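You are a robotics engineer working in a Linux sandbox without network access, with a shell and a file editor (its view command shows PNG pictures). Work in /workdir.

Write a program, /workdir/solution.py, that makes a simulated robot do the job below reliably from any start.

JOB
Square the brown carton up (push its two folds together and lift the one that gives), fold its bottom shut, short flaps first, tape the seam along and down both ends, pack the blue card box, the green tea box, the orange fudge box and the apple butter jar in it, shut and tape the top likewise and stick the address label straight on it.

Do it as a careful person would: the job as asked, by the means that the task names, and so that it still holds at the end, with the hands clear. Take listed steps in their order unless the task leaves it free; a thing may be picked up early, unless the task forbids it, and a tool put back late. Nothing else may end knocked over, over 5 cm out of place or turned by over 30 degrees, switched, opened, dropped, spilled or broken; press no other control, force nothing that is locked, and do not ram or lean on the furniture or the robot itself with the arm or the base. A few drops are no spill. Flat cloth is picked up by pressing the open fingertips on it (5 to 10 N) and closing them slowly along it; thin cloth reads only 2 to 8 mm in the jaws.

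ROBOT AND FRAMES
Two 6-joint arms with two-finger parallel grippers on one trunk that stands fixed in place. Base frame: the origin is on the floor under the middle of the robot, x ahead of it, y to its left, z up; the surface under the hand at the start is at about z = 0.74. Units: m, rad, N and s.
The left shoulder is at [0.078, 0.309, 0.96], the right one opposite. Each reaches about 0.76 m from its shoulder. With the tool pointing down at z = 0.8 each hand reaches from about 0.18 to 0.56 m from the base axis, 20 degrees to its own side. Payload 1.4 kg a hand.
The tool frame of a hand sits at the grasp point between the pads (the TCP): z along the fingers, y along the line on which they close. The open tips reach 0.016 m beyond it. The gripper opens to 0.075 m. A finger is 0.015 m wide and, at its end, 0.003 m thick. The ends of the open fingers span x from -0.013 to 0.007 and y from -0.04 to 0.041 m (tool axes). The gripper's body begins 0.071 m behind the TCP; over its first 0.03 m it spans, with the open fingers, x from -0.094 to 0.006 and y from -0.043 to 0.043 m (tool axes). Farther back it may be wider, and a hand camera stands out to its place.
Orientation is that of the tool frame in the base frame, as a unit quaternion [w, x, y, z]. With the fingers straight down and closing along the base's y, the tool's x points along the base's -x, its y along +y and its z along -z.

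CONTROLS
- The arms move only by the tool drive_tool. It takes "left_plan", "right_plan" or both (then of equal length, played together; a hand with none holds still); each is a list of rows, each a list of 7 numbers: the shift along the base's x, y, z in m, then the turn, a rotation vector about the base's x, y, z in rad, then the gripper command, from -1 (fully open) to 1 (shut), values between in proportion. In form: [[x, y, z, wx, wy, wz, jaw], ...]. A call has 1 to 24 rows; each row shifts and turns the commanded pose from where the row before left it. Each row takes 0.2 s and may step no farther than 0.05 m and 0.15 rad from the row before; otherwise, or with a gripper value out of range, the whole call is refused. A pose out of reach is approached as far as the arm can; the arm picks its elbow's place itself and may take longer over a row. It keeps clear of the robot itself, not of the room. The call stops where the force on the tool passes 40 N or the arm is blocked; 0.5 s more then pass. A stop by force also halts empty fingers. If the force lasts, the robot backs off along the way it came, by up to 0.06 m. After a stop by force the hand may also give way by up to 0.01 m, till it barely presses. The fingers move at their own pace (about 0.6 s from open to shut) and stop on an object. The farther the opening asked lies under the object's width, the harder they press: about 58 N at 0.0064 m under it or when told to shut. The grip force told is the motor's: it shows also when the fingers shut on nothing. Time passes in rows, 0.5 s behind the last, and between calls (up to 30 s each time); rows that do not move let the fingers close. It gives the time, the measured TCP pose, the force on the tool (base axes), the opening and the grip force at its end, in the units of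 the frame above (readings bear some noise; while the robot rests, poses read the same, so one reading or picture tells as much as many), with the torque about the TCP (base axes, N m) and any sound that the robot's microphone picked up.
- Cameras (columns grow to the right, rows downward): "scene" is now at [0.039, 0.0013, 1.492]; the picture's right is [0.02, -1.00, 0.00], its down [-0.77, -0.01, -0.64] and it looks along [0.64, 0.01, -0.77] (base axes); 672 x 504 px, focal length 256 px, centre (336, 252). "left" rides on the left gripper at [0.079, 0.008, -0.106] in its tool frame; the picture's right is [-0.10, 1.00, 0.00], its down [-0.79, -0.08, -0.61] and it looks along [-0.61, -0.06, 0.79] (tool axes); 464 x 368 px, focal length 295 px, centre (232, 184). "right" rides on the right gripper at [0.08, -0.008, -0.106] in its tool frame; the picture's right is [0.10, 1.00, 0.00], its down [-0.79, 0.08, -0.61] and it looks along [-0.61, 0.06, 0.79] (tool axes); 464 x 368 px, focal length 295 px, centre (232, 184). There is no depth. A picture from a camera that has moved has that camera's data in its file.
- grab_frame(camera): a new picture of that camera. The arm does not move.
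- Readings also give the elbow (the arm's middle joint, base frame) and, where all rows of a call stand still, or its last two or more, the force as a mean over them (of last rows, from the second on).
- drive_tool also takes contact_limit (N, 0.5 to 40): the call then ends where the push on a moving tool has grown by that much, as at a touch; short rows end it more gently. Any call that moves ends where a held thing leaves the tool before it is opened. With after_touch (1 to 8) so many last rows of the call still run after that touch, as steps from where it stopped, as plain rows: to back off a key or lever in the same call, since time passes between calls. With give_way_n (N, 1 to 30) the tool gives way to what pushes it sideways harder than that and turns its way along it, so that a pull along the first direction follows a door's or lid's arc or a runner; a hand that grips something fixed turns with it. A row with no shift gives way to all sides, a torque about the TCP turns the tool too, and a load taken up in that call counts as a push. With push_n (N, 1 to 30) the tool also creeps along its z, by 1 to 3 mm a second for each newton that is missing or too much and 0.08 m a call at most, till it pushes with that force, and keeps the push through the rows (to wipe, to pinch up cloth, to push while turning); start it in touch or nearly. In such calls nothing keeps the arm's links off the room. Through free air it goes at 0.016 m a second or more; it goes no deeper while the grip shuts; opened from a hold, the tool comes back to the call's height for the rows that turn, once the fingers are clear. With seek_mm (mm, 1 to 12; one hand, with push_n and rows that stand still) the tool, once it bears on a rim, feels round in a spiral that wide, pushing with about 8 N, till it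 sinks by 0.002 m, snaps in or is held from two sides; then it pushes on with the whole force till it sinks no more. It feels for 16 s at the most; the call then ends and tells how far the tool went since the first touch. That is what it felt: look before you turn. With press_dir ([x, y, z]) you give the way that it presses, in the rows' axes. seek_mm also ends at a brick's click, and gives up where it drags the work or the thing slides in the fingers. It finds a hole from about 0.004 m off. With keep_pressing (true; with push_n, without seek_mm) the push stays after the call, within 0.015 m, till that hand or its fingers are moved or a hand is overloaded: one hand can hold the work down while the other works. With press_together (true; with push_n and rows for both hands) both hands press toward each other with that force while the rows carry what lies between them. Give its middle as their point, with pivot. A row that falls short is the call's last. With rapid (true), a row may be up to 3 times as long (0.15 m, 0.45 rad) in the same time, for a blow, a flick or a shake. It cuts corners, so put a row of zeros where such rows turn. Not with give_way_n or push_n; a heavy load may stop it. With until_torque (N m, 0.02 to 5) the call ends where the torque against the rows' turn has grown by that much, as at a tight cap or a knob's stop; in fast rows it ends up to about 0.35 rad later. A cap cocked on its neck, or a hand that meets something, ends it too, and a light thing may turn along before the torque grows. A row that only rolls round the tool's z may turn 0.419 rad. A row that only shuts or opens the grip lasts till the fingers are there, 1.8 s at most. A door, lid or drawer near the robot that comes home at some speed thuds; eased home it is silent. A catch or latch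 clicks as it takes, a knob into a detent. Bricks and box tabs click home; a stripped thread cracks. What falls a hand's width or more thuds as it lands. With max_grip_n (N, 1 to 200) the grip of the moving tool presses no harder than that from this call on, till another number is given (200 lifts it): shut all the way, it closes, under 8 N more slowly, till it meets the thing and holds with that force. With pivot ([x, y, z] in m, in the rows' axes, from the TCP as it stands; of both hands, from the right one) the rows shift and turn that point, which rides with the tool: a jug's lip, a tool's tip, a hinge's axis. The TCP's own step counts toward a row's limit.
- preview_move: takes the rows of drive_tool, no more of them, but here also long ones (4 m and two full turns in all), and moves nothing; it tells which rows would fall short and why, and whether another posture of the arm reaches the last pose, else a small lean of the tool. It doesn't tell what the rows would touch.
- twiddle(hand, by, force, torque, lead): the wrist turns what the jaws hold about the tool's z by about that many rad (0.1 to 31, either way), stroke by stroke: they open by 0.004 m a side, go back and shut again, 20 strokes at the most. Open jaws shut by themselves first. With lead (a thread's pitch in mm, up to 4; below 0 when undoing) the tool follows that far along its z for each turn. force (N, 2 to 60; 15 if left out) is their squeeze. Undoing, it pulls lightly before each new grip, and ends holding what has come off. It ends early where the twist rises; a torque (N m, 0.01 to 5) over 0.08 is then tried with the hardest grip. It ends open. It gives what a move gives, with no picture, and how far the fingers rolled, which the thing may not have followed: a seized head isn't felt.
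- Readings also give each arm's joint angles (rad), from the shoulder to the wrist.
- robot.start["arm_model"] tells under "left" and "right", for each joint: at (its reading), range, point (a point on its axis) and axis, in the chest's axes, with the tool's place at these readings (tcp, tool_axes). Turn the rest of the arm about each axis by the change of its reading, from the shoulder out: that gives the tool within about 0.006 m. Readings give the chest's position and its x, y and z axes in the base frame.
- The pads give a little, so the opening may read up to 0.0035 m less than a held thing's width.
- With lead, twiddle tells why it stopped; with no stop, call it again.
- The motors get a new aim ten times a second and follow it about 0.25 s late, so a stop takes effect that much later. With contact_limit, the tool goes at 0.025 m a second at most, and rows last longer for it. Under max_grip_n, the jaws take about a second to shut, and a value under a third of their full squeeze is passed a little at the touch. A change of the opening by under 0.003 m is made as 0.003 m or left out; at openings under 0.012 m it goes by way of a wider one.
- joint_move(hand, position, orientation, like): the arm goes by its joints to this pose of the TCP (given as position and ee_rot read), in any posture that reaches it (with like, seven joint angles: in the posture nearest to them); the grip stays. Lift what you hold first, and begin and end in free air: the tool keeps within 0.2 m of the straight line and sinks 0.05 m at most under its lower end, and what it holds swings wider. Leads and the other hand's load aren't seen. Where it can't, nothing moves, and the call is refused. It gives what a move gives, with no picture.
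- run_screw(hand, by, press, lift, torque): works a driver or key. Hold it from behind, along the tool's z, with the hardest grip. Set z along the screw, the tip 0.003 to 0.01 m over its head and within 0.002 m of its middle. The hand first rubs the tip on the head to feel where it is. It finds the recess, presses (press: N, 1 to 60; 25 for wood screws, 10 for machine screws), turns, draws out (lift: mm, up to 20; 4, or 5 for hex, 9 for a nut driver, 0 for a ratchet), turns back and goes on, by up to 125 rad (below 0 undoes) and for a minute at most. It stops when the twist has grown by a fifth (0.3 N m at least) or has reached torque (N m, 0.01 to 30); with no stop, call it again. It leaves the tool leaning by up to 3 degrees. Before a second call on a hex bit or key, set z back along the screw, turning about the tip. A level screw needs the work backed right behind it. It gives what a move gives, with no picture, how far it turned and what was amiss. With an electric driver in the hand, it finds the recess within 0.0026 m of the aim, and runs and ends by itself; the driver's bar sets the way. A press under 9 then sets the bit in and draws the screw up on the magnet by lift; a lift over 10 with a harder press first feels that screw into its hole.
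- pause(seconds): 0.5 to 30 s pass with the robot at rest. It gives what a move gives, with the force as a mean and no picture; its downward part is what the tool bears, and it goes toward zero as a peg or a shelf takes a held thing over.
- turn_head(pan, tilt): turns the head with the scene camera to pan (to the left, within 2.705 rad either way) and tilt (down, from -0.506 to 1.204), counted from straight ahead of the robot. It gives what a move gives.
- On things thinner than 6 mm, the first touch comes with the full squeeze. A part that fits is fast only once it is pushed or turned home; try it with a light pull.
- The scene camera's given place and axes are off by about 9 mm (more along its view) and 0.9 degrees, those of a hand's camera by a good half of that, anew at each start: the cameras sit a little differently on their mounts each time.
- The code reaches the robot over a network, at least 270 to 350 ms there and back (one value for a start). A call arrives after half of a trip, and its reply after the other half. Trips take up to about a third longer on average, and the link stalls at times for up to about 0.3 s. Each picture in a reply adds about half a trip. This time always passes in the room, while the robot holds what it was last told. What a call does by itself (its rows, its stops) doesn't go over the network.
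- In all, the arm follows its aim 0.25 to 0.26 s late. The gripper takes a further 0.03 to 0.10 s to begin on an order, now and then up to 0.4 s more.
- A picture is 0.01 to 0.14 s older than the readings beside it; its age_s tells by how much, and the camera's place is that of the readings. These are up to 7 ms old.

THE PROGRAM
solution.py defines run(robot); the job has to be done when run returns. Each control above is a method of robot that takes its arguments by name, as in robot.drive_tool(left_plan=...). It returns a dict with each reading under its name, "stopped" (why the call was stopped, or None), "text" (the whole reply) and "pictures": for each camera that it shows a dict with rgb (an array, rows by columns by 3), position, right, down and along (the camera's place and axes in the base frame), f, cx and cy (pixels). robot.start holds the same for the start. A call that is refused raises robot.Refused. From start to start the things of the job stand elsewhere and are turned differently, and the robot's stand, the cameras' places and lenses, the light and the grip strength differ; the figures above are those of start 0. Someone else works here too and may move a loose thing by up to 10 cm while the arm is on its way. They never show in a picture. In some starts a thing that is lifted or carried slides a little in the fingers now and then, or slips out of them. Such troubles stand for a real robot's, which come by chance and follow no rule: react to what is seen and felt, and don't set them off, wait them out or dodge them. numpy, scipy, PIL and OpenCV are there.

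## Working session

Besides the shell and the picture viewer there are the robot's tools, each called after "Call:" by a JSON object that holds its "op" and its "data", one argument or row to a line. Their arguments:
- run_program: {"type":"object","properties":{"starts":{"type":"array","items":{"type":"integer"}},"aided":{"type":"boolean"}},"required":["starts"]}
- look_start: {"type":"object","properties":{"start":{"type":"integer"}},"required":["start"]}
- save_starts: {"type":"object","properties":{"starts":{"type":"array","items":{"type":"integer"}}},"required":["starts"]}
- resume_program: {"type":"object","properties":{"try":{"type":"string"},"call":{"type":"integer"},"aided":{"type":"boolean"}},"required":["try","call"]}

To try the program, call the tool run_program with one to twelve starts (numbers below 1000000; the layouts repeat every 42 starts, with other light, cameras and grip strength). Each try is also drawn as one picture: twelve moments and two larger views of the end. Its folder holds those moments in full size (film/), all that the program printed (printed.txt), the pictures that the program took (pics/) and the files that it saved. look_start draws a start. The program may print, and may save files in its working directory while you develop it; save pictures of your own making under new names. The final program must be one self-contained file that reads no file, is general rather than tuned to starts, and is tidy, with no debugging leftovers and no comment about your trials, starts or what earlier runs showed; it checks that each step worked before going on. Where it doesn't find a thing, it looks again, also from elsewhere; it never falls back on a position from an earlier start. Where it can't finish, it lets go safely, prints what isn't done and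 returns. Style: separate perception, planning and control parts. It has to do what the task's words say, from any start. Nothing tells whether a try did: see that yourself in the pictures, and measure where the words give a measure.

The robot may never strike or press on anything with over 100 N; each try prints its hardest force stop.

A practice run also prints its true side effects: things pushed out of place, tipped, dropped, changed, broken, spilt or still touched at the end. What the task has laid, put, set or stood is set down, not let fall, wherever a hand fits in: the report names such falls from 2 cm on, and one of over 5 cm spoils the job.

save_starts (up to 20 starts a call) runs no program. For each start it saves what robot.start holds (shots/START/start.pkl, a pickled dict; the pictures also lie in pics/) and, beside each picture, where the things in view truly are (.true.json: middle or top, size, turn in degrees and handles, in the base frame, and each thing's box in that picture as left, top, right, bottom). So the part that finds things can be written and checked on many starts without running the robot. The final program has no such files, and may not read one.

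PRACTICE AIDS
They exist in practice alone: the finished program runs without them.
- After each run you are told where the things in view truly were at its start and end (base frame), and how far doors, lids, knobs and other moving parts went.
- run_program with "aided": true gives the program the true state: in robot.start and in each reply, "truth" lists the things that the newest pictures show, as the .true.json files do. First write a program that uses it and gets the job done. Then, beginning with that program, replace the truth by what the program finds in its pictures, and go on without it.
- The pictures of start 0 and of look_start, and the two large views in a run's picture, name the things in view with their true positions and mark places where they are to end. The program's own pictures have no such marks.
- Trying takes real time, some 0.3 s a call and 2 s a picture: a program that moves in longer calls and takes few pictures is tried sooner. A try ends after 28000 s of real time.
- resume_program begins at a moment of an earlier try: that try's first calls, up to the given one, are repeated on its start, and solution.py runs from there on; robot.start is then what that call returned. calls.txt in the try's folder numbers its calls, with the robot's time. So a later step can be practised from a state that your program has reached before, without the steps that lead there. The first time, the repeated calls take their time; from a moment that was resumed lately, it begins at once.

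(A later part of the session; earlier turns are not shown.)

```bash
cd /workdir && cat src/10_geometry.py src/20_robot.py src/30_things.py
```

```text
"""Erect a flat carton, tape its bottom, pack four goods, tape its top and label it.

Parts: geometry, robot model, things, perception, planning, control, the job.
Units are m, N and s; joint angles are in rad and all other angles in degrees.
A carton's frame has x pointing away from the robot, y along the seam to the left, z up.
"""
import itertools
from dataclasses import dataclass, field, replace

import cv2
import numpy as np
from scipy.optimize import least_squares
from scipy.spatial import cKDTree
from scipy.spatial.transform import Rotation


class Setback(Exception):
    """A step did not go as it should; it may be tried again."""


# ======================================================================================
# Geometry
# ======================================================================================

def V(*values):
    return np.array(values, float)


UP = V(0, 0, 1)
NIL = V(0, 0, 0)
TABLE_Z = 0.74


def axis_turn(axis, degrees):
    """Rotation matrices about a base axis, one for each angle given."""
    angle = np.radians(degrees)
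    i, j = (axis + 1) % 3, (axis + 2) % 3
    turn = np.zeros(np.shape(angle) + (3, 3))
    turn[..., axis, axis] = 1
    turn[..., i, i] = turn[..., j, j] = np.cos(angle)
    turn[..., j, i], turn[..., i, j] = np.sin(angle), -np.sin(angle)
    return turn


def Rx(degrees):
    return axis_turn(0, degrees)


def Ry(degrees):
    return axis_turn(1, degrees)


def Rz(degrees):
    return axis_turn(2, degrees)


def turn_of(vector):
    return Rotation.from_rotvec(vector).as_matrix()


def turn_between(first, second):
    """Rotation vector, in base axes, that takes the first orientation to the second."""
    return Rotation.from_matrix(second @ np.swapaxes(first, -1, -2)).as_rotvec()


def turned(turn, vector):
    return np.einsum('...ij,...j->...i', turn, vector)


def vectors(x, y, z):
    return np.stack(np.broadcast_arrays(x, y, z), -1).astype(float)


def length(vector):
    return np.linalg.norm(vector, axis=-1)


def sind(degrees):
    return np.sin(np.radians(degrees))


def cosd(degrees):
    return np.cos(np.radians(degrees))


def heading(vector):
    return np.degrees(np.arctan2(vector[..., 1], vector[..., 0]))


def wrapped(degrees, period=360):
    return (degrees + period / 2) % period - period / 2


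@dataclass
class Frame:
    """An origin and three axes, or a stack of them."""
    origin: np.ndarray
    axes: np.ndarray

    @staticmethod
    def level(x, y, yaw, z=TABLE_Z):
        return Frame(vectors(x, y, z), Rz(yaw))

    def at(self, x, y, z):
        return self.place(vectors(x, y, z))

    def along(self, x, y, z):
        return turned(self.axes, vectors(x, y, z))

    def place(self, points):
        return self.origin + turned(self.axes, points)

    def local(self, points):
        return (points - self.origin) @ self.axes

    def child(self, offset, turn=np.eye(3)):
        return Frame(self.place(offset), self.axes @ turn)

    def box(self, low, high):
        return Box(self.place(np.add(low, high) / 2), self.axes, np.abs(np.subtract(high, low)) / 2)


BASE = Frame(NIL, np.eye(3))
CORNERS = np.array(list(itertools.product((-1, 1), repeat=3)), float)


@dataclass
class Box(Frame):
    half: np.ndarray

    def corners(self):
        return self.place(CORNERS * self.half)

    def distance(self, points):
        """Signed distance of points from the box."""
        beyond = np.abs(self.local(points)) - self.half
        x, y, z = np.moveaxis(beyond, -1, 0)
        depth = np.maximum(np.maximum(x, y), z)
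        outside = np.maximum(beyond, 0)
        return np.sqrt(np.einsum('...i,...i', outside, outside)) + np.minimum(depth, 0)

    def points(self, spacing):
        """A grid that fills the box."""
        lines = [np.linspace(-half, half, int(2 * half / spacing + 1.9)) if half > 0.002 else [0]
                 for half in self.half]
        return self.place(np.array(list(itertools.product(*lines)), float))


# ======================================================================================
# Robot model
# ======================================================================================

DOWN = np.diag([-1.0, 1.0, -1.0])       # fingers down, closing along y, camera toward the robot
TIP = V(0, 0, 0.016)                    # fingertips in the tool frame
OPEN = 0.075
PLATFORM = BASE.box((-0.3, -0.45, 0.6), (0.16, 0.45, 0.893))
TRUNK = BASE.box((-0.1, -0.07, 0.8), (0.07, 0.07, 1.6))

# Balls round one half of a hand: x, y, z, radius and the share of the opening added to y.
HALF_HAND = np.array(
    [(0, .001, .013, .004, .5), (-.002, .003, -.003, .007, .5), (-.004, .005, -.022, .01, .5),
     (-.005, .009, -.042, .012, .5), (-.028, .008, -.048, .012, .5), (-.006, .011, -.06, .013, .5),
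     (-.035, .011, -.062, .012, .5), (-.062, .011, -.066, .01, .5)]
    + [ball for x in (-.009, -.044, -.079)
       for ball in ((x, .03, -.086, .017, 0), (x, .016, -.08, .012, .5))])
HAND = np.vstack([np.stack([HALF_HAND, HALF_HAND * (1, -1, 1, 1, -1)], 1).reshape(-1, 5),
                  [(-.044, 0, -.115, .032, 0), (-.044, 0, -.15, .032, 0), (.085, 0, -.11, .022, 0),
                   (.045, 0, -.115, .009, 0), (.015, 0, -.115, .009, 0)]])
# The ends of the shut fingers: back and front edge, half the thickness and z of some sections.
SECTIONS = [np.array([(x, y, z) for x in (back, front) for y in (-half, half)])
            for back, front, half, z in ((-.005, .005, .002, .016), (-.011, .006, .004, .006),
                                         (-.028, .006, .011, -.019), (-.058, .006, .02, -.045))]
SHUT_FINGERS = [np.vstack(pair) for pair in zip(SECTIONS, SECTIONS[1:])]
FINGER_BALLS = 8                        # the first balls of HAND cover the ends of the fingers


class Arm:
    """Kinematics and bulk of one arm; every method also takes stacks of poses.

    Joints are told as the motors read them. The links stand otherwise, by their sag and by errors
    (of each joint's zero, then of the arm's place) that are found by calibration.
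    """

    LOW = V(-2.583, -1.536, 0.035, -1.536, 0.035, -2.059)
    HIGH = V(3.019, 2.059, 3.054, 1.536, 3.107, 2.059)
    STIFFNESS = V(80, 80, 80, 10, 10, 10)
    FLEX = V(0, 0.0008, 0.0009, 0.007, 0.017, 0)
    UPPER, FORE, CRANK, LINK = 0.264, np.hypot(0.245, 0.06), np.arctan2(0.06, 0.245), 0.074
    WRIST_TO_TCP = V(0.0439, 0, 0.1663)
    RADII = V(0.032, 0.035, 0.04, 0.062, 0.05, 0.033, 0.036, 0.03, *[0.04] * 6)
    PARKED = V(-1.5, -0.4, 1.95, 0.9, np.pi / 2, 0)

    def __init__(self, name, side):
        self.name, self.side = name, side
        self.root = V(0.06, 0.3 * side, 0.96)
        self.errors = np.zeros(9)

    def sag(self, joints):
        _, lift, bend, nod, sway, _ = np.moveaxis(joints, -1, 0)
        pitch = lift + bend + nod - np.pi / 2
        at_nod = np.cos(pitch) * (1.09 + 0.62 * np.sin(sway))
        at_bend = at_nod + 4.9 * np.sin(lift + bend - self.CRANK)
        return self.FLEX * np.stack([0 * lift, at_bend + 8.4 * np.sin(lift), at_bend, at_nod,
                                     0.62 * np.cos(sway) * np.sin(pitch), 0 * lift], -1)

    def chain(self, joints, errors=None):
        """TCP, tool axes, and a point on and the direction of each joint's axis."""
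        errors = self.errors if errors is None else errors
        tcp, turn, points, axes = self.ideal(joints + errors[:6] + self.sag(joints))
        return tcp + errors[6:], turn, points + errors[6:], axes

    def ideal(self, joints):
        """The chain as the robot reckons it."""
        swing, lift, bend, nod, sway, roll = np.moveaxis(joints, -1, 0)[..., None]
        out = turned(Rz(np.degrees(-self.side * swing[..., 0])), V(1, 0, 0))
        across = np.cross(UP, out)
        shoulder = self.root + 0.02 * out
        elbow = shoulder + self.UPPER * (np.sin(lift) * out + np.cos(lift) * UP)
        fore = lift + bend - self.CRANK
        knuckle = elbow + self.FORE * (np.sin(fore) * out + np.cos(fore) * UP)
        pitch = lift + bend + nod - np.pi / 2
        link, top = np.cos(pitch) * out - np.sin(pitch) * UP, np.sin(pitch) * out + np.cos(pitch) * UP
        wrist = knuckle + self.LINK * link
        z = np.sin(sway) * link - self.side * np.cos(sway) * across
        x = -np.cos(roll) * top - self.side * np.sin(roll) * np.cross(top, z)
        turn = np.stack([x, np.cross(z, x), z], -1)
        points = np.stack([self.root + 0 * out, shoulder, elbow, knuckle, wrist, wrist], -2)
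        axes = np.stack([-self.side * UP + 0 * out, across, across, across,
                         self.side * top, -self.side * z], -2)
        return wrist + turn @ self.WRIST_TO_TCP, turn, points, axes

    def solve(self, tcp, turn):
        """Joint angles for a pose, and their margin from the limits (below 0: out of reach)."""
        wrist = tcp - turn @ self.WRIST_TO_TCP - self.root - self.errors[6:]
        swing = np.arctan2(wrist[..., 1], wrist[..., 0])
        out = vectors(np.cos(swing), np.sin(swing), 0)
        x, z = turn[..., 0], turn[..., 2]
        sway = np.arcsin(np.clip((z * np.cross(UP, out)).sum(-1), -1, 1))
        pitch = np.arctan2(-z[..., 2], (z * out).sum(-1))
        far = length(wrist[..., :2]) - 0.02 - self.LINK * np.cos(pitch)
        high = wrist[..., 2] + self.LINK * np.sin(pitch)
        span = np.hypot(far, high)
        cosine = (span ** 2 - self.UPPER ** 2 - self.FORE ** 2) / (2 * self.UPPER * self.FORE)
        bend = np.arccos(np.clip(cosine, -1, 1))
        lift = np.arctan2(far, high) - np.arctan2(self.FORE * np.sin(bend),
                                                  self.UPPER + self.FORE * np.cos(bend))
        top = out * np.sin(pitch)[..., None] + UP * np.cos(pitch)[..., None]
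        roll = np.arctan2((x * np.cross(top, z)).sum(-1), -(x * top).sum(-1))
        joints = np.stack([-self.side * swing, lift, bend + self.CRANK,
                           pitch - lift - bend - self.CRANK + np.pi / 2,
                           np.pi / 2 + self.side * sway, -self.side * roll], -1)
        joints = joints - self.errors[:6] - self.sag(joints)
        margin = np.minimum(joints - self.LOW, self.HIGH - joints).min(-1)
        margin = np.minimum(margin, (self.UPPER + self.FORE - 0.004 - span) * 10)
        return joints, np.minimum(margin, (length(wrist[..., :2]) - 0.08) * 5)

    def jacobian(self, joints, spot):
        """Shift of a spot on the tool for each joint (6 by 3)."""
        tcp, turn, points, axes = self.chain(joints)
        return np.cross(axes, (tcp + turn @ spot)[..., None, :] - points)

    def balls(self, joints, gap=0.0, held=None):
        """Centres and radii of balls round the hand, what it holds and the arm, in this order."""
        tcp, turn, points, axes = self.chain(joints)
        carried = HAND[:, :4] + np.outer(HAND[:, 4], V(0, gap, 0, 0))
        if held is not None:
            carried = np.vstack([carried, np.c_[held, np.full(len(held), 0.004)]])
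        _, shoulder, elbow, knuckle, wrist, _ = np.moveaxis(points, -2, 0)
        bow = np.cross(knuckle - elbow, axes[..., 2, :]) * 0.055 / self.FORE
        top = self.side * axes[..., 4, :]
        links = [wrist, (wrist + knuckle) / 2, knuckle, elbow, elbow + bow,
                 wrist + 0.04 * top, wrist + 0.07 * top, 0.75 * wrist + 0.25 * knuckle + 0.06 * top]
        links += [elbow + (knuckle - elbow) * t + bow * (1 - t) for t in (0.15, 0.35, 0.55, 0.75)]
        links += [shoulder + (elbow - shoulder) * t for t in (0.5, 0.75)]
        centres = tcp[..., None, :] + carried[:, :3] @ np.swapaxes(turn, -1, -2)
        return (np.concatenate([centres, np.stack(links, -2)], -2),
                np.r_[carried[:, 3], self.RADII])


LEFT, RIGHT = ARMS = Arm('left', 1), Arm('right', -1)


def other(arm):
    return RIGHT if arm is LEFT else LEFT


# ======================================================================================
# Things
# ======================================================================================

def disc(radius, *heights):
    angles = np.arange(0, 360, 22.5)
    return np.vstack([vectors(radius * cosd(angles), radius * sind(angles), z) for z in heights])


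@dataclass(frozen=True)
class Thing:
    """Something that stands on the table: boxes give its bulk, hulls its outline in a picture."""
    x: float
    y: float
    yaw: float

    @property
    def frame(self):
        return Frame.level(self.x, self.y, self.yaw)

    def boxes(self):
        raise NotImplementedError

    def hulls(self):
        return [box.corners() for box in self.boxes()]

    def holes(self):
        return []

    def points(self, spacing=0.04):
        return np.vstack([box.points(spacing) for box in self.boxes()])

    def apart(self, other):
        return np.hypot(self.x - other.x, self.y - other.y)

    def toward(self, other, shares):
        """Frames on the way to the place of another."""
        return Frame.level(self.x + (other.x - self.x) * shares, self.y + (other.y - self.y) * shares,
                           self.yaw + (other.yaw - self.yaw) * shares)


@dataclass(frozen=True)
class Table(Thing):
    """Its frame lies in the middle of the near edge."""
    DEPTH, WIDTH = 0.65, 1.2

    def boxes(self):
        return [self.frame.box((0, -self.WIDTH / 2, -0.03), (self.DEPTH, self.WIDTH / 2, 0))]

    def hulls(self):
        return [self.boxes()[0].corners()[1::2]]

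    def inset(self, points):
        """How far points lie within the edges."""
        x, y, _ = np.moveaxis(self.frame.local(points), -1, 0)
        return np.min([x, self.DEPTH - x, self.WIDTH / 2 - np.abs(y)], 0)


@dataclass(frozen=True)
class Leaflet(Thing):
    """A board that leans away from the robot; its frame lies on its foot."""
    WIDTH, HEIGHT, LEAN = 0.42, 0.297, 28

    def boxes(self):
        return [self.frame.child(NIL, Ry(self.LEAN)).box((-0.004, -self.WIDTH / 2, 0),
                                                         (0.05, self.WIDTH / 2, self.HEIGHT))]

    def hulls(self):
        return [self.frame.child(NIL, Ry(self.LEAN)).box((0, -self.WIDTH / 2, 0),
                                                         (0, self.WIDTH / 2, self.HEIGHT)).corners()]


LABEL = V(0.114, 0.076, 0)


@dataclass(frozen=True)
class Feeder(Thing):
    """The label lies on top and juts out toward the frame's -x."""
    name = 'label feeder'
    HEIGHT, LABEL_AT = 0.075, -0.026

    def boxes(self):
        return [self.frame.box((-0.056, -0.057, 0), (0.056, 0.057, self.HEIGHT)), self.label()]

    def label(self):
        return Box(self.frame.at(self.LABEL_AT, 0, self.HEIGHT), self.frame.axes, LABEL / 2)

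    def hulls(self):
        return [self.boxes()[0].corners()]

    def holes(self):
        return [self.label().corners()]


@dataclass(frozen=True)
class Good(Thing):
    name: str
    size: tuple
    tint: tuple                         # log of red over green and of green over blue
    tolerance: tuple                    # spread in hue and least share of the tint's strength
    round: bool = False
    z: float = TABLE_Z

    @property
    def frame(self):
        return Frame.level(self.x, self.y, self.yaw, self.z)

    def boxes(self):
        long, wide, high = self.size
        return [self.frame.box((-long / 2, -wide / 2, 0), (long / 2, wide / 2, high))]

    def hulls(self):
        """Of the jar, only the lid."""
        long, _, high = self.size
        return [self.frame.place(disc(long / 2, high - 0.011, high))] if self.round else super().hulls()


GOODS = [Good(0, 0, 0, 'blue card box', (0.09, 0.058, 0.02), (-0.33, -0.55), (0.5, 0.3)),
         Good(0, 0, 0, 'green tea box', (0.1, 0.052, 0.038), (-0.42, 0.46), (0.5, 0.22)),
         Good(0, 0, 0, 'orange fudge box', (0.075, 0.048, 0.03), (0.62, 0.8), (0.4, 0.5)),
         Good(0, 0, 0, 'apple butter jar', (0.048, 0.048, 0.048), (0.17, 0.63), (0.27, 0.4), round=True)]


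@dataclass(frozen=True)
class Gun(Thing):
    """The tape gun on its side; its frame lies under the roller, with x from handle to roller."""
    name = 'tape gun'
    ROLL = V(-0.117, 0.056, 0)
    HANDLE = 0.022                      # its width in the jaws
    MIDDLE = 0.029                      # height of the tape's and the handle's middle
    WEIGHT, CENTRE = 4.5, V(-0.155, 0.05, MIDDLE)

    def handle(self):
        return self.frame.box((-0.294, 0.02, 0.013), (-0.175, 0.045, 0.045))

    def boxes(self):
        return [self.handle(), self.frame.box((-0.12, -0.013, 0), (0.013, 0.035, 0.056)),
                *[self.frame.child(self.ROLL, Rz(yaw)).box((-0.056, -0.03, 0), (0.056, 0.03, 0.058))
                  for yaw in (0, 60, 120)]]

    def hulls(self):
        """Only the red parts: handle and hub."""
        return [self.handle().corners(), self.frame.place(self.ROLL + disc(0.038, 0.056))]


@dataclass(frozen=True)
class HeldGun:
    """The gun in a hand, and how it has slid and tipped from the grasp that was meant."""
    hand: Frame
    meant: Frame
    slid: float = 0.0
    tipped: float = 0.0

    @property
    def grasp(self):
        """The tool's frame in the gun's."""
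        return Frame(self.meant.origin - V(self.slid, 0, 0), Ry(-self.tipped) @ self.meant.axes)

    def hulls(self):
        """Handle, roll, plate, and the tape from the roll to the roller."""
        roller, roll = disc(0.013, 0.005, 0.053), Gun.ROLL + disc(0.056, 0.005, 0.053)
        plate = np.vstack([disc(0.013, 0), Gun.ROLL + disc(0.03, 0)])
        parts = Gun(0, 0, 0).handle().corners() - TABLE_Z * UP, roll, plate, np.vstack([roller, roll[3::16]])
        return [self.hand.place(self.grasp.local(part)) for part in parts]

    def holes(self):
        return []


@dataclass(frozen=True)
class Carton(Thing):
    """The carton, lying on a long wall or standing on one end, with its frame on the table.

    The lead end faces the robot or is up. Flap angles count inward from straight on; those of the
    lead end are, as it stands, the near, right, far and left flap's.
    """
    standing: bool = False
    shear: float = 2.0                  # angle between the walls: 0 flat, 90 square
    near: float = 0.0
    right: float = 0.0
    far: float = 0.0
    left: float = 0.0
    tail_shut: bool = False

    name = 'carton'
    LONG, WIDE, WALL, FLAP, CARD = 0.2234, 0.1634, 0.101, 0.08, 0.0035

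    @property
    def rim(self):
        """Frame in the middle of the upper flaps' hinges, as the carton stands."""
        return self.frame.child(V(0, 0, self.WALL + (2 * self.CARD if self.tail_shut else self.FLAP + 0.001)))

    def panels(self):
        """The four corners of each wall, then of each lead flap, then of each open tail flap."""
        slant = self.WIDE * V(sind(self.shear), -cosd(self.shear), 0)
        first = V(0, self.LONG / 2, 0) - (slant / 2 if self.standing else 0)
        ring = first + np.array([NIL, V(0, -self.LONG, 0), V(0, -self.LONG, 0) + slant, slant])
        start, end = ring, np.roll(ring, -1, 0)
        inward = np.cross(UP, end - start) / length(end - start)[:, None]
        angles = V(self.near, self.right, self.far, self.left)[:, None]
        sunk = V(0, 0.004, 0, 0.004)[:, None] * UP
        reach = self.FLAP * (cosd(angles) * UP + sind(angles) * inward)

        def strip(low, high):
            return np.stack([start + low, end + low, end + high, start + high], 1)
        quads = [strip(-self.WALL * UP, NIL), strip(-sunk, reach - sunk)]
        if not self.tail_shut:
            quads.append(strip(-self.WALL * UP, sunk - (self.WALL + self.FLAP) * UP))
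        elif self.standing:
            quads[0] = strip(-(self.WALL + self.CARD) * UP, NIL)
        if self.standing:
            return self.rim.place(np.concatenate(quads))
        return self.frame.child(V(-self.WALL / 2, 0, self.CARD), Ry(-90)).place(np.concatenate(quads))

    def hulls(self):
        panels = self.panels()
        return [*panels, panels[:4, 0] if self.tail_shut else panels[8:, 2]]

    def boxes(self):
        boxes = []
        for a, b, _, d in self.panels():
            u, v = (b - a) / length(b - a), (d - a) / length(d - a)
            boxes.append(Box((b + d) / 2, np.c_[u, v, np.cross(u, v)],
                             V(length(b - a), length(d - a), self.CARD) / 2))
        return boxes


@dataclass
class Scene:
    """What is known to be where."""
    table: Table
    leaflet: Leaflet
    brown_print: np.ndarray             # points of the leaflet that could be taken for the carton
    feeder: Feeder = None
    gun: Gun = None
    carton: Carton = None
    goods: dict = field(default_factory=dict)

    def things(self, *without):
        things = [self.leaflet, self.feeder, self.gun, self.carton, *self.goods.values()]
        return [thing for thing in things if thing and not any(thing is out for out in without)]

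    def room(self, *without):
        return Room([box for thing in self.things(*without) for box in thing.boxes()], self.table.boxes())
```

```bash
cd /workdir && cat src/50_planning.py src/65_places.py src/75_eye.py
```

```text
# ======================================================================================
# Planning: paths, reach and clearance
# ======================================================================================

@dataclass
class Path:
    """Course of one spot of a hand, with the tool's axes, the opening and the push at each key.

    Arrays with one more leading axis hold variants of the same course.
    """
    arm: Arm
    points: np.ndarray
    turns: np.ndarray
    gaps: np.ndarray = 0.0
    pushes: np.ndarray = (0, 0, 0)
    spot: np.ndarray = tuple(TIP)
    held: np.ndarray = None             # points, in the tool frame, of what the hand holds

    def __post_init__(self):
        self.spot = np.asarray(self.spot, float)
        shape = np.broadcast_shapes((1,), np.shape(self.points)[:-1], np.shape(self.turns)[:-2],
                                    np.shape(self.gaps), np.shape(self.pushes)[:-1])
        for name, tail in (('points', (3,)), ('turns', (3, 3)), ('gaps', ()), ('pushes', (3,))):
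            setattr(self, name, np.broadcast_to(np.asarray(getattr(self, name), float), shape + tail))

    def __len__(self):
        return len(self.points)

    def __getitem__(self, keys):
        return replace(self, points=self.points[keys], turns=self.turns[keys],
                       gaps=self.gaps[keys], pushes=self.pushes[keys])

    def __add__(self, later):
        """This course and then a later one, both told by the later one's spot."""
        first = replace(self, points=self.tcp() + self.turns @ later.spot)
        return replace(later, **{name: np.concatenate([getattr(first, name), getattr(later, name)])
                                 for name in ('points', 'turns', 'gaps', 'pushes')})

    def tcp(self):
        return self.points - self.turns @ self.spot

    def shifted(self, shift, **changes):
        return replace(self, points=self.points + shift, **changes)

    def within(self, frame):
        """The course, told in a frame or in one frame for each key, in the base frame."""
        return replace(self, points=frame.place(self.points), turns=frame.axes @ self.turns,
                       pushes=turned(frame.axes, self.pushes))

    def joints(self):
        return self.arm.solve(self.tcp(), self.turns)

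    def aims(self):
        """Joint angles to command so that the soft joints give the pushes, and their margin."""
        joints, margin = self.joints()
        if self.pushes.any():
            joints = joints + turned(self.arm.jacobian(joints, self.spot), self.pushes) / Arm.STIFFNESS
            margin = np.minimum(margin, np.minimum(joints - Arm.LOW, Arm.HIGH - joints).min(-1))
        return joints, margin

    def steps(self, step):
        """How many rows each leg between two keys needs."""
        return np.ceil(np.max([length(np.diff(self.points, axis=0)) / step,
                               length(turn_between(self.turns[:-1], self.turns[1:])) / min(0.13, 8 * step),
                               length(np.diff(self.pushes, axis=0)) / 2.5,
                               np.ones(len(self) - 1)], 0) - 1e-6).astype(int)

    def divided(self, counts):
        """The course after its first key, with each leg cut into so many equal parts."""
        leg = np.repeat(np.arange(len(counts)), counts)
        part = np.concatenate([np.arange(1, n + 1) / n for n in counts])[:, None]
        swing = turn_between(self.turns[leg], self.turns[leg + 1]) * part

        def between(values):
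            return values[leg] + (values[leg + 1] - values[leg]) * part
        return replace(self, points=between(self.points), turns=turn_of(swing) @ self.turns[leg],
                       gaps=between(self.gaps[:, None])[:, 0], pushes=between(self.pushes))

    def swept(self):
        """Balls (x, y, z, radius) that the arm fills along the course."""
        centres, radii = self.arm.balls(self.joints()[0], self.gaps.max(), self.held)
        return np.c_[centres.reshape(-1, 3), np.tile(radii, len(self))]


@dataclass
class Room:
    """What an arm has to keep clear of. Finger ends and held things may meet the touched boxes."""
    boxes: list
    touched: list
    balls: list = ()                    # of the other arm: a radius and a tree of centres for each size

    MARGIN = 0.03

    def holding(self, *boxes):
        return replace(self, boxes=[*self.boxes, *boxes])

    def touching(self, *boxes):
        return replace(self, touched=[*self.touched, *boxes])

    def beside(self, *paths):
        """The room with the other arm on the given paths."""
        balls = np.vstack([np.empty((0, 4))] + [path.swept() for path in paths])
        sizes = np.ceil(balls[:, 3] / 0.0045) * 0.0045
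        return replace(self, balls=[(balls[sizes == size, 3].max(), cKDTree(balls[sizes == size, :3]))
                                    for size in np.unique(sizes)])

    def space(self, points):
        """How far points stay from what may not be touched."""
        return np.min([box.distance(points) for box in (PLATFORM, *self.boxes)], 0)

    def clearance(self, arm, joints, gap=0.0, held=None):
        centres, radii = arm.balls(joints, gap, held)
        shy = np.ones(len(radii), bool)
        shy[:FINGER_BALLS] = shy[len(HAND):-len(Arm.RADII)] = False
        least = np.full(centres.shape[:-2], 1.0)
        for boxes, some in (([PLATFORM, TRUNK, *self.boxes], slice(None)), (self.touched, shy)):
            for box in boxes:
                least = np.minimum(least, (box.distance(centres[..., some, :]) - radii[some]).min(-1))
        for radius, tree in self.balls:
            apart = tree.query(centres, distance_upper_bound=radius + 0.09)[0]
            least = np.minimum(least, (apart - radii).min(-1) - radius - 0.008)
        return least

    def route(self, arm, start, goal, gap, held):
        """Postures, ending with the goal, between which the arm can go straight in joint space."""
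        if self.touched:
            return replace(self.holding(*self.touched), touched=[]).route(arm, start, goal, gap, held)
        weights = V(0.4, 0.4, 0.3, 0.22, 0.18, 0.12)
        ends = np.array([start, goal])
        at_ends = self.clearance(arm, ends, gap, held) - 0.002

        def apart(first, second):
            return length((first - second) * weights)

        def free(first, second):
            first, second = np.broadcast_arrays(np.atleast_2d(first), np.atleast_2d(second))
            parts = np.linspace(0, 1, int(apart(first, second).max() / 0.02) + 3)[:, None]
            postures = first[:, None] + (second - first)[:, None] * parts
            wanted = np.minimum(self.MARGIN, (at_ends + 0.15 * apart(postures[..., None, :], ends)).min(-1))
            return (self.clearance(arm, postures, gap, held) >= wanted).all(-1)

        if free(start, goal)[0]:
            return [goal]
        random = np.random.default_rng(0)
        for spread in (0.25, 0.45, 0.7, 0.7):
            vias = start + (goal - start) * random.uniform(-0.2, 1.2, (160, 1)).clip(0, 1)
            vias = vias + spread * (random.normal(size=(160, 6)) - V(0, 0.6, 0.3, 0, 0, 0))
            vias = vias.clip(Arm.LOW + (0.1, 0.5, 0.5, 0.1, 0.4, 0.1), Arm.HIGH - (0.1, 0.1, 0.3, 0.1, 0.4, 0.1))
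            vias = vias[(arm.solve(*arm.chain(vias)[:2])[1] > 0.05)
                        & (self.clearance(arm, vias, gap, held) > self.MARGIN)][:60]
            if not len(vias):
                continue
            first, last = vias[free(start, vias)], vias[free(goal, vias)]
            ways = apart(start, first)[:, None] + apart(first[:, None], last) + apart(last, goal)
            i, j = np.unravel_index(np.argsort(ways, None)[:60], ways.shape)
            for k in np.flatnonzero(free(first[i], last[j]))[:1] if len(i) else ():
                return [first[i[k]], last[j[k]], goal]
        raise Setback(f'the {arm.name} arm finds no free way')


@dataclass
class Plan:
    """The paths of a step, what they cost, and the points through which its things are moved."""
    paths: list = field(default_factory=list)
    cost: float = 0.0
    moved: list = field(default_factory=list)

    def __iter__(self):
        return iter(self.paths)

    def __add__(self, other):
        return Plan(self.paths + other.paths, self.cost + other.cost, self.moved + other.moved)

    def swept(self):
        """Balls (x, y, z, radius) that arms and things fill in this step."""
        return np.vstack([path.swept() for path in self.paths]
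                         + [np.c_[points.reshape(-1, 3), np.zeros(points.size // 3)] for points in self.moved])


def choices(*values):
    """Every combination of the values given, as columns that broadcast against a path's keys."""
    return np.array(list(itertools.product(*values)), float).T[..., None]


def tightness(clearance):
    return np.where(clearance > 0, 6 * np.maximum(1 - clearance / Room.MARGIN, 0) ** 2, np.inf)


def choose(costs, *phases):
    """The variant that is best in reach, clearance and its own cost over phases of room and path."""
    arm = phases[0][1].arm
    margin = np.min([path.aims()[1].min(-1) for _, path in phases], 0)
    costs = np.ravel(costs) + 4 * np.maximum(1 - margin / 0.25, 0) ** 2
    order = [i for i in np.argsort(costs) if margin[i] > 0.02]
    choice, lowest = None, np.inf
    for some in (order[i:i + 12] for i in range(0, len(order), 12)):
        if costs[some[0]] >= lowest - 0.1:
            break
        clear = np.min([room.clearance(arm, path[some].joints()[0], path.gaps.max(), path.held).min(-1)
                        for room, path in phases], 0)
        total = costs[some] + tightness(clear)
        if total.min() < lowest:
            choice, lowest = some[total.argmin()], total.min()
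    if choice is None:
        raise Setback(f'the {arm.name} hand has no {"room" if order else "reach"} for the move')
    return Plan([path[choice] for _, path in phases], lowest)


def sweep(room, points):
    """The plan of moving a thing through the given points."""
    cost = float(tightness(room.space(points).min()))
    if cost == np.inf:
        raise Setback('there is no room to move the thing')
    return Plan([], cost, [points])


def cheapest(options, planner, compare=10):
    """The best option and its plan among the first few, by their own costs, that can be planned."""
    plans, trouble = [], Setback('there is no place for the move')
    for cost, option in sorted(options, key=lambda pair: pair[0]):
        try:
            plans.append((option, planner(option) + Plan(cost=cost)))
        except Setback as setback:
            trouble = setback
        if len(plans) == compare:
            break
    if not plans:
        raise trouble
    return min(plans, key=lambda pair: pair[1].cost)


def by_either_hand(planner):
    return cheapest([(0, arm) for arm in ARMS], planner)[1]


# ======================================================================================
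# Planning: where each step is done
# ======================================================================================

SHUT = dict(near=90.0, right=90.0, far=90.0, left=90.0)
SPRUNG = dict(SHUT, near=53.0, far=53.0)


def around(thing, xs, ys, yaws, scales=(0.05, 0.05, 15)):
    """Other places for a thing, each with a cost that grows with its distance."""
    return [(np.sum((V(x - thing.x, y - thing.y, yaw - thing.yaw) / scales) ** 2),
             replace(thing, x=x, y=y, yaw=yaw)) for x in xs for y in ys for yaw in yaws]


def resting(table, points, least):
    if table.inset(points).min() < least:
        raise Setback('the place is too near the table\'s edge')


def plan_sealing(carton, table, room):
    """Closing and taping the upper end of the standing carton."""
    resting(table, carton.panels()[:4].reshape(-1, 3), -0.005)
    plan = plan_steadying(carton, carton, room)
    short = plan_short_flaps(carton, room, plan.paths[2][-1:])
    return plan + short + plan_long_flaps(carton, room, short.paths[2]) + plan_taping(carton, GUN_GRASP, room)


@dataclass
class Places:
    """The carton as it is to lie or stand for each stage, and the space that the work needs."""
    flat: Carton
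    upturned: Carton
    lying: Carton
    upright: Carton
    needed: np.ndarray

    def in_the_way(self, thing, margin=0.02):
        return min((box.distance(self.needed[:, :3]) - self.needed[:, 3]).min() for box in thing.boxes()) < margin


def choose_places(scene):
    """Places for all stages, as if the goods and the gun were out of the way."""
    table, start = scene.table, scene.carton
    loose = [start, scene.gun, *scene.goods.values()]
    room = scene.room(*loose)
    xs, ys = np.arange(0.345, 0.53, 0.015), np.arange(-0.25, -0.02, 0.02)

    def squaring(flat):
        resting(table, flat.frame.at(V(-0.146, -0.111), V(0, -0.29), 0), 0.012)
        plan = sweep(room, flat.points()) + plan_squaring(flat, room)
        plan += by_either_hand(lambda arm: plan_raising(arm, replace(flat, shear=90), upturned, room))
        return plan if flat is start else plan + plan_drag(start, flat, room)

    def turning(tube):
        resting(table, tube.frame.at(-0.131, V(-0.112, 0.112), 0), 0.008)
        return (plan_tumble(replace(upturned, **SHUT), tube, room)
                + by_either_hand(lambda arm: plan_raising(arm, tube, upright, room)))

    def at_bottom(carton):
        later = plan_tumble(replace(carton, **SHUT), Carton(0.48, -0.12, 5), Room([], []))
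        return plan_sealing(carton, table, room) + Plan(cost=later.cost)

    def at_top(carton):
        later = (plan_stowing(GOODS[1], carton, room)
                 + plan_labelling(scene.feeder, replace(carton, **SHUT), scene.room(scene.feeder, *loose)))
        return plan_sealing(carton, table, room) + Plan(cost=later.cost)

    work = Carton(0.43, -0.13, 30, standing=True, shear=90)
    upturned, bottom = cheapest(around(work, xs, ys, (22, 28, 34, 40), (0.08, 0.08, 20)), at_bottom, 25)
    upright, top = cheapest(around(replace(work, tail_shut=True), xs, ys, (22, 28, 34, 40), (0.08, 0.08, 20)), at_top, 25)
    lying, turn = cheapest(around(Carton(0.46, -0.13, 10, shear=90, tail_shut=True), xs, ys, (-10, 0, 10, 20),
                                  (0.08, 0.08, 30)), turning, 15)
    options = around(replace(start, x=0.45, y=-0.14, yaw=0), xs, ys, range(-15, 16, 5), (0.1, 0.1, 25))
    flat, square = cheapest([(-1.5, start)] + options, squaring, 25)
    needed = (square + bottom + turn + top).swept()
    return Places(flat, upturned, lying, upright, needed[needed[:, 2] - needed[:, 3] < TABLE_Z + 0.09])


def plan_gun_parking(scene, places):
    """The nearest place for the gun where it is out of the way and can be taken up for taping."""
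    gun, room = scene.gun, scene.room(scene.gun)
    later = scene.room(scene.gun, scene.carton).holding(*places.upturned.boxes())

    def parking(target):
        resting(scene.table, target.frame.place(np.array([NIL, Gun.ROLL, Gun.CENTRE])), 0.04)
        if places.in_the_way(target):
            raise Setback('there is no place for the tape gun')
        plan = plan_gun_lift(target, later)
        return Plan(cost=plan.cost) + (Plan() if target is gun else plan_gun_slide(gun, target, room))
    options = around(gun, np.arange(0.4, 0.7, 0.025), np.arange(-0.66, -0.4, 0.025), range(10, 71, 10), (0.15, 0.15, 60))
    return cheapest([(-2, gun)] + options, parking)


def plan_clearing(good, scene, places):
    """The nearest place for a good that is out of the way, and the move there."""
    room = scene.room(good)

    def clearing(target):
        resting(scene.table, target.points(), 0.01)
        if places.in_the_way(target, 0.03) or room.space(target.points()).min() < 0.035:
            raise Setback(f'there is no place for the {good.name}')
        return by_either_hand(lambda arm: plan_move(arm, good, target, room))
    yaws = good.yaw + V(-90, -45, 0, 45, 90)
    return cheapest(around(good, np.arange(0.25, 0.62, 0.025), np.arange(-0.02, 0.46, 0.025), yaws,
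                           (0.2, 0.2, 120)), clearing, 6)


def plan_passing(good, scene):
    """A place from which the right hand can pack a good, and the move there."""
    room = scene.room(good)

    def passing(target):
        resting(scene.table, target.points(), 0.005)
        if room.space(target.points()).min() < 0.025:
            raise Setback(f'there is no place for the {good.name}')
        onward = Plan(cost=plan_packing(target, scene.carton, scene.room(good, scene.carton)).cost)
        return by_either_hand(lambda arm: plan_move(arm, good, target, room)) + onward
    yaws = good.yaw + np.arange(-90, 91, 30)
    return cheapest(around(replace(good, x=0.32, y=0.09), np.arange(0.24, 0.5, 0.025), np.arange(-0.04, 0.2, 0.025),
                           yaws, (0.08, 0.06, 150)), passing, 12)


class Eye:
    """Takes the pictures and keeps the scene up to date."""

    HEAD = ((0, 1.05), (-0.4, 0.95), (0.4, 0.95))

    def __init__(self, driver):
        self.driver = driver
        self.calibration = Calibration()
        self.scene = self.head = None

    def picture(self, camera):
        return self.driver.call('grab_frame', camera=camera)['pictures'][camera]

    def view(self, head=HEAD[0]):
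        """A new view by the scene camera, in which the robot counts as not seen."""
        if head != self.head:
            self.driver.call('turn_head', pan=head[0], tilt=head[1])
            self.head = head
        picture = self.picture('scene')
        self.mount = Camera.of(picture)
        view = View(self.calibration.camera(self.mount), picture['rgb'])
        view.hidden |= view.mask([PLATFORM.corners()], 2)
        for arm in ARMS:
            view.hide(*arm.balls(self.driver.joints(arm), self.driver.gap(arm)))
        return view

    def hand_view(self, arm):
        picture = self.picture(arm.name)
        camera, read, true = Camera.of(picture), self.driver.read_pose(arm), self.driver.pose(arm)
        view = View(replace(camera, origin=true.place(read.local(camera.origin)),
                            axes=true.axes @ read.axes.T @ camera.axes), picture['rgb'])
        centres, radii = arm.balls(self.driver.joints(arm), self.driver.gap(arm))
        view.hide(centres[:len(HAND) - 5], radii[:len(HAND) - 5] - 0.004)
        return view

    def find(self, name, finder, view):
        """What the finder finds in the given view or, failing that, in new ones."""
        for head in (None, *self.HEAD):
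            if thing := finder(self.view(head) if head else view):
                return thing
        raise Setback(f'the {name} is not to be seen')

    def calibrate(self):
        """Show each fingertip to the scene camera in the postures that tell most."""
        driver, calibration, empty = self.driver, self.calibration, self.view()
        table = self.find('table', find_table, empty)
        leaflet = self.find('leaflet', lambda view: find_leaflet(view, table), empty)
        room = Room([table.frame.box((0, -0.7, 0), (0.7, 0.7, 0.075)), *leaflet.boxes()], [])
        empty.hidden |= ~empty.mask(table.hulls())
        for arm in ARMS:
            postures, seen = showing_postures(arm, empty, room.beside(driver.here(other(arm)))), 0
            while seen < 8 and len(postures):
                joints = postures[np.linalg.det(calibration.doubt(self.mount, arm, postures)).argmax()]
                postures = postures[length(postures - joints) > 0.4]
                driver.travel(posture(arm, joints), room)
                view, sighting = self.view(), (self.mount, arm, driver.joints(arm))
                reach = int(3.5 * np.sqrt(calibration.doubt(*sighting).diagonal().max())) + 2
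                if (pixel := find_fingertip(view, empty, driver.pose(arm), reach)) is not None:
                    calibration.add(pixel, *sighting)
                    seen += 1
            driver.travel(posture(arm, Arm.PARKED), room)

    def survey(self):
        view = self.view()
        table = self.find('table', find_table, view)
        leaflet = self.find('leaflet', lambda view: find_leaflet(view, table), view)
        scene = self.scene = Scene(table, leaflet, brown_print(view, leaflet))
        scene.feeder = self.thing(Feeder(0, 0, 0), view)
        scene.gun = self.thing(Gun(0, 0, 0), view)
        scene.goods = {good.name: self.thing(good, view) for good in GOODS}
        self.carton([Carton(0.45, -0.15, 0)], view=view)
        return scene

    def thing(self, thing, view=None):
        """Where a good, the feeder or the gun is now."""
        def finder(view):
            covered = view.mask(self.scene.leaflet.hulls())
            return find_thing(view, thing, lambda place: self.scene.table.inset(place) > 0
                              and not covered[view.pixels(place)])
        return self.find(thing.name, finder, view or self.view())

    def carton(self, shapes, view=None, **free):
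        self.scene.carton = self.find('carton', lambda view: find_carton(view, self.scene, shapes, free),
                                      view or self.view())
        return self.scene.carton

    def confirm(self, thing, arm=None):
        """Make sure, with the hands at it, that a thing has not been moved; by a hand's camera if one is named."""
        if has_moved(self.hand_view(arm), self.scene, thing, 0.018) if arm else has_moved(self.view(), self.scene, thing):
            raise Setback(f'the {thing.name} has been moved')

    def gun_grasp(self, before):
        """The right tool's frame in that of the gun that it holds."""
        gun = find_held_gun(self.view(), before, HeldGun(self.driver.pose(RIGHT), GUN_GRASP))
        if not gun:
            raise Setback('the tape gun is not to be seen in the hand')
        return gun.grasp
```

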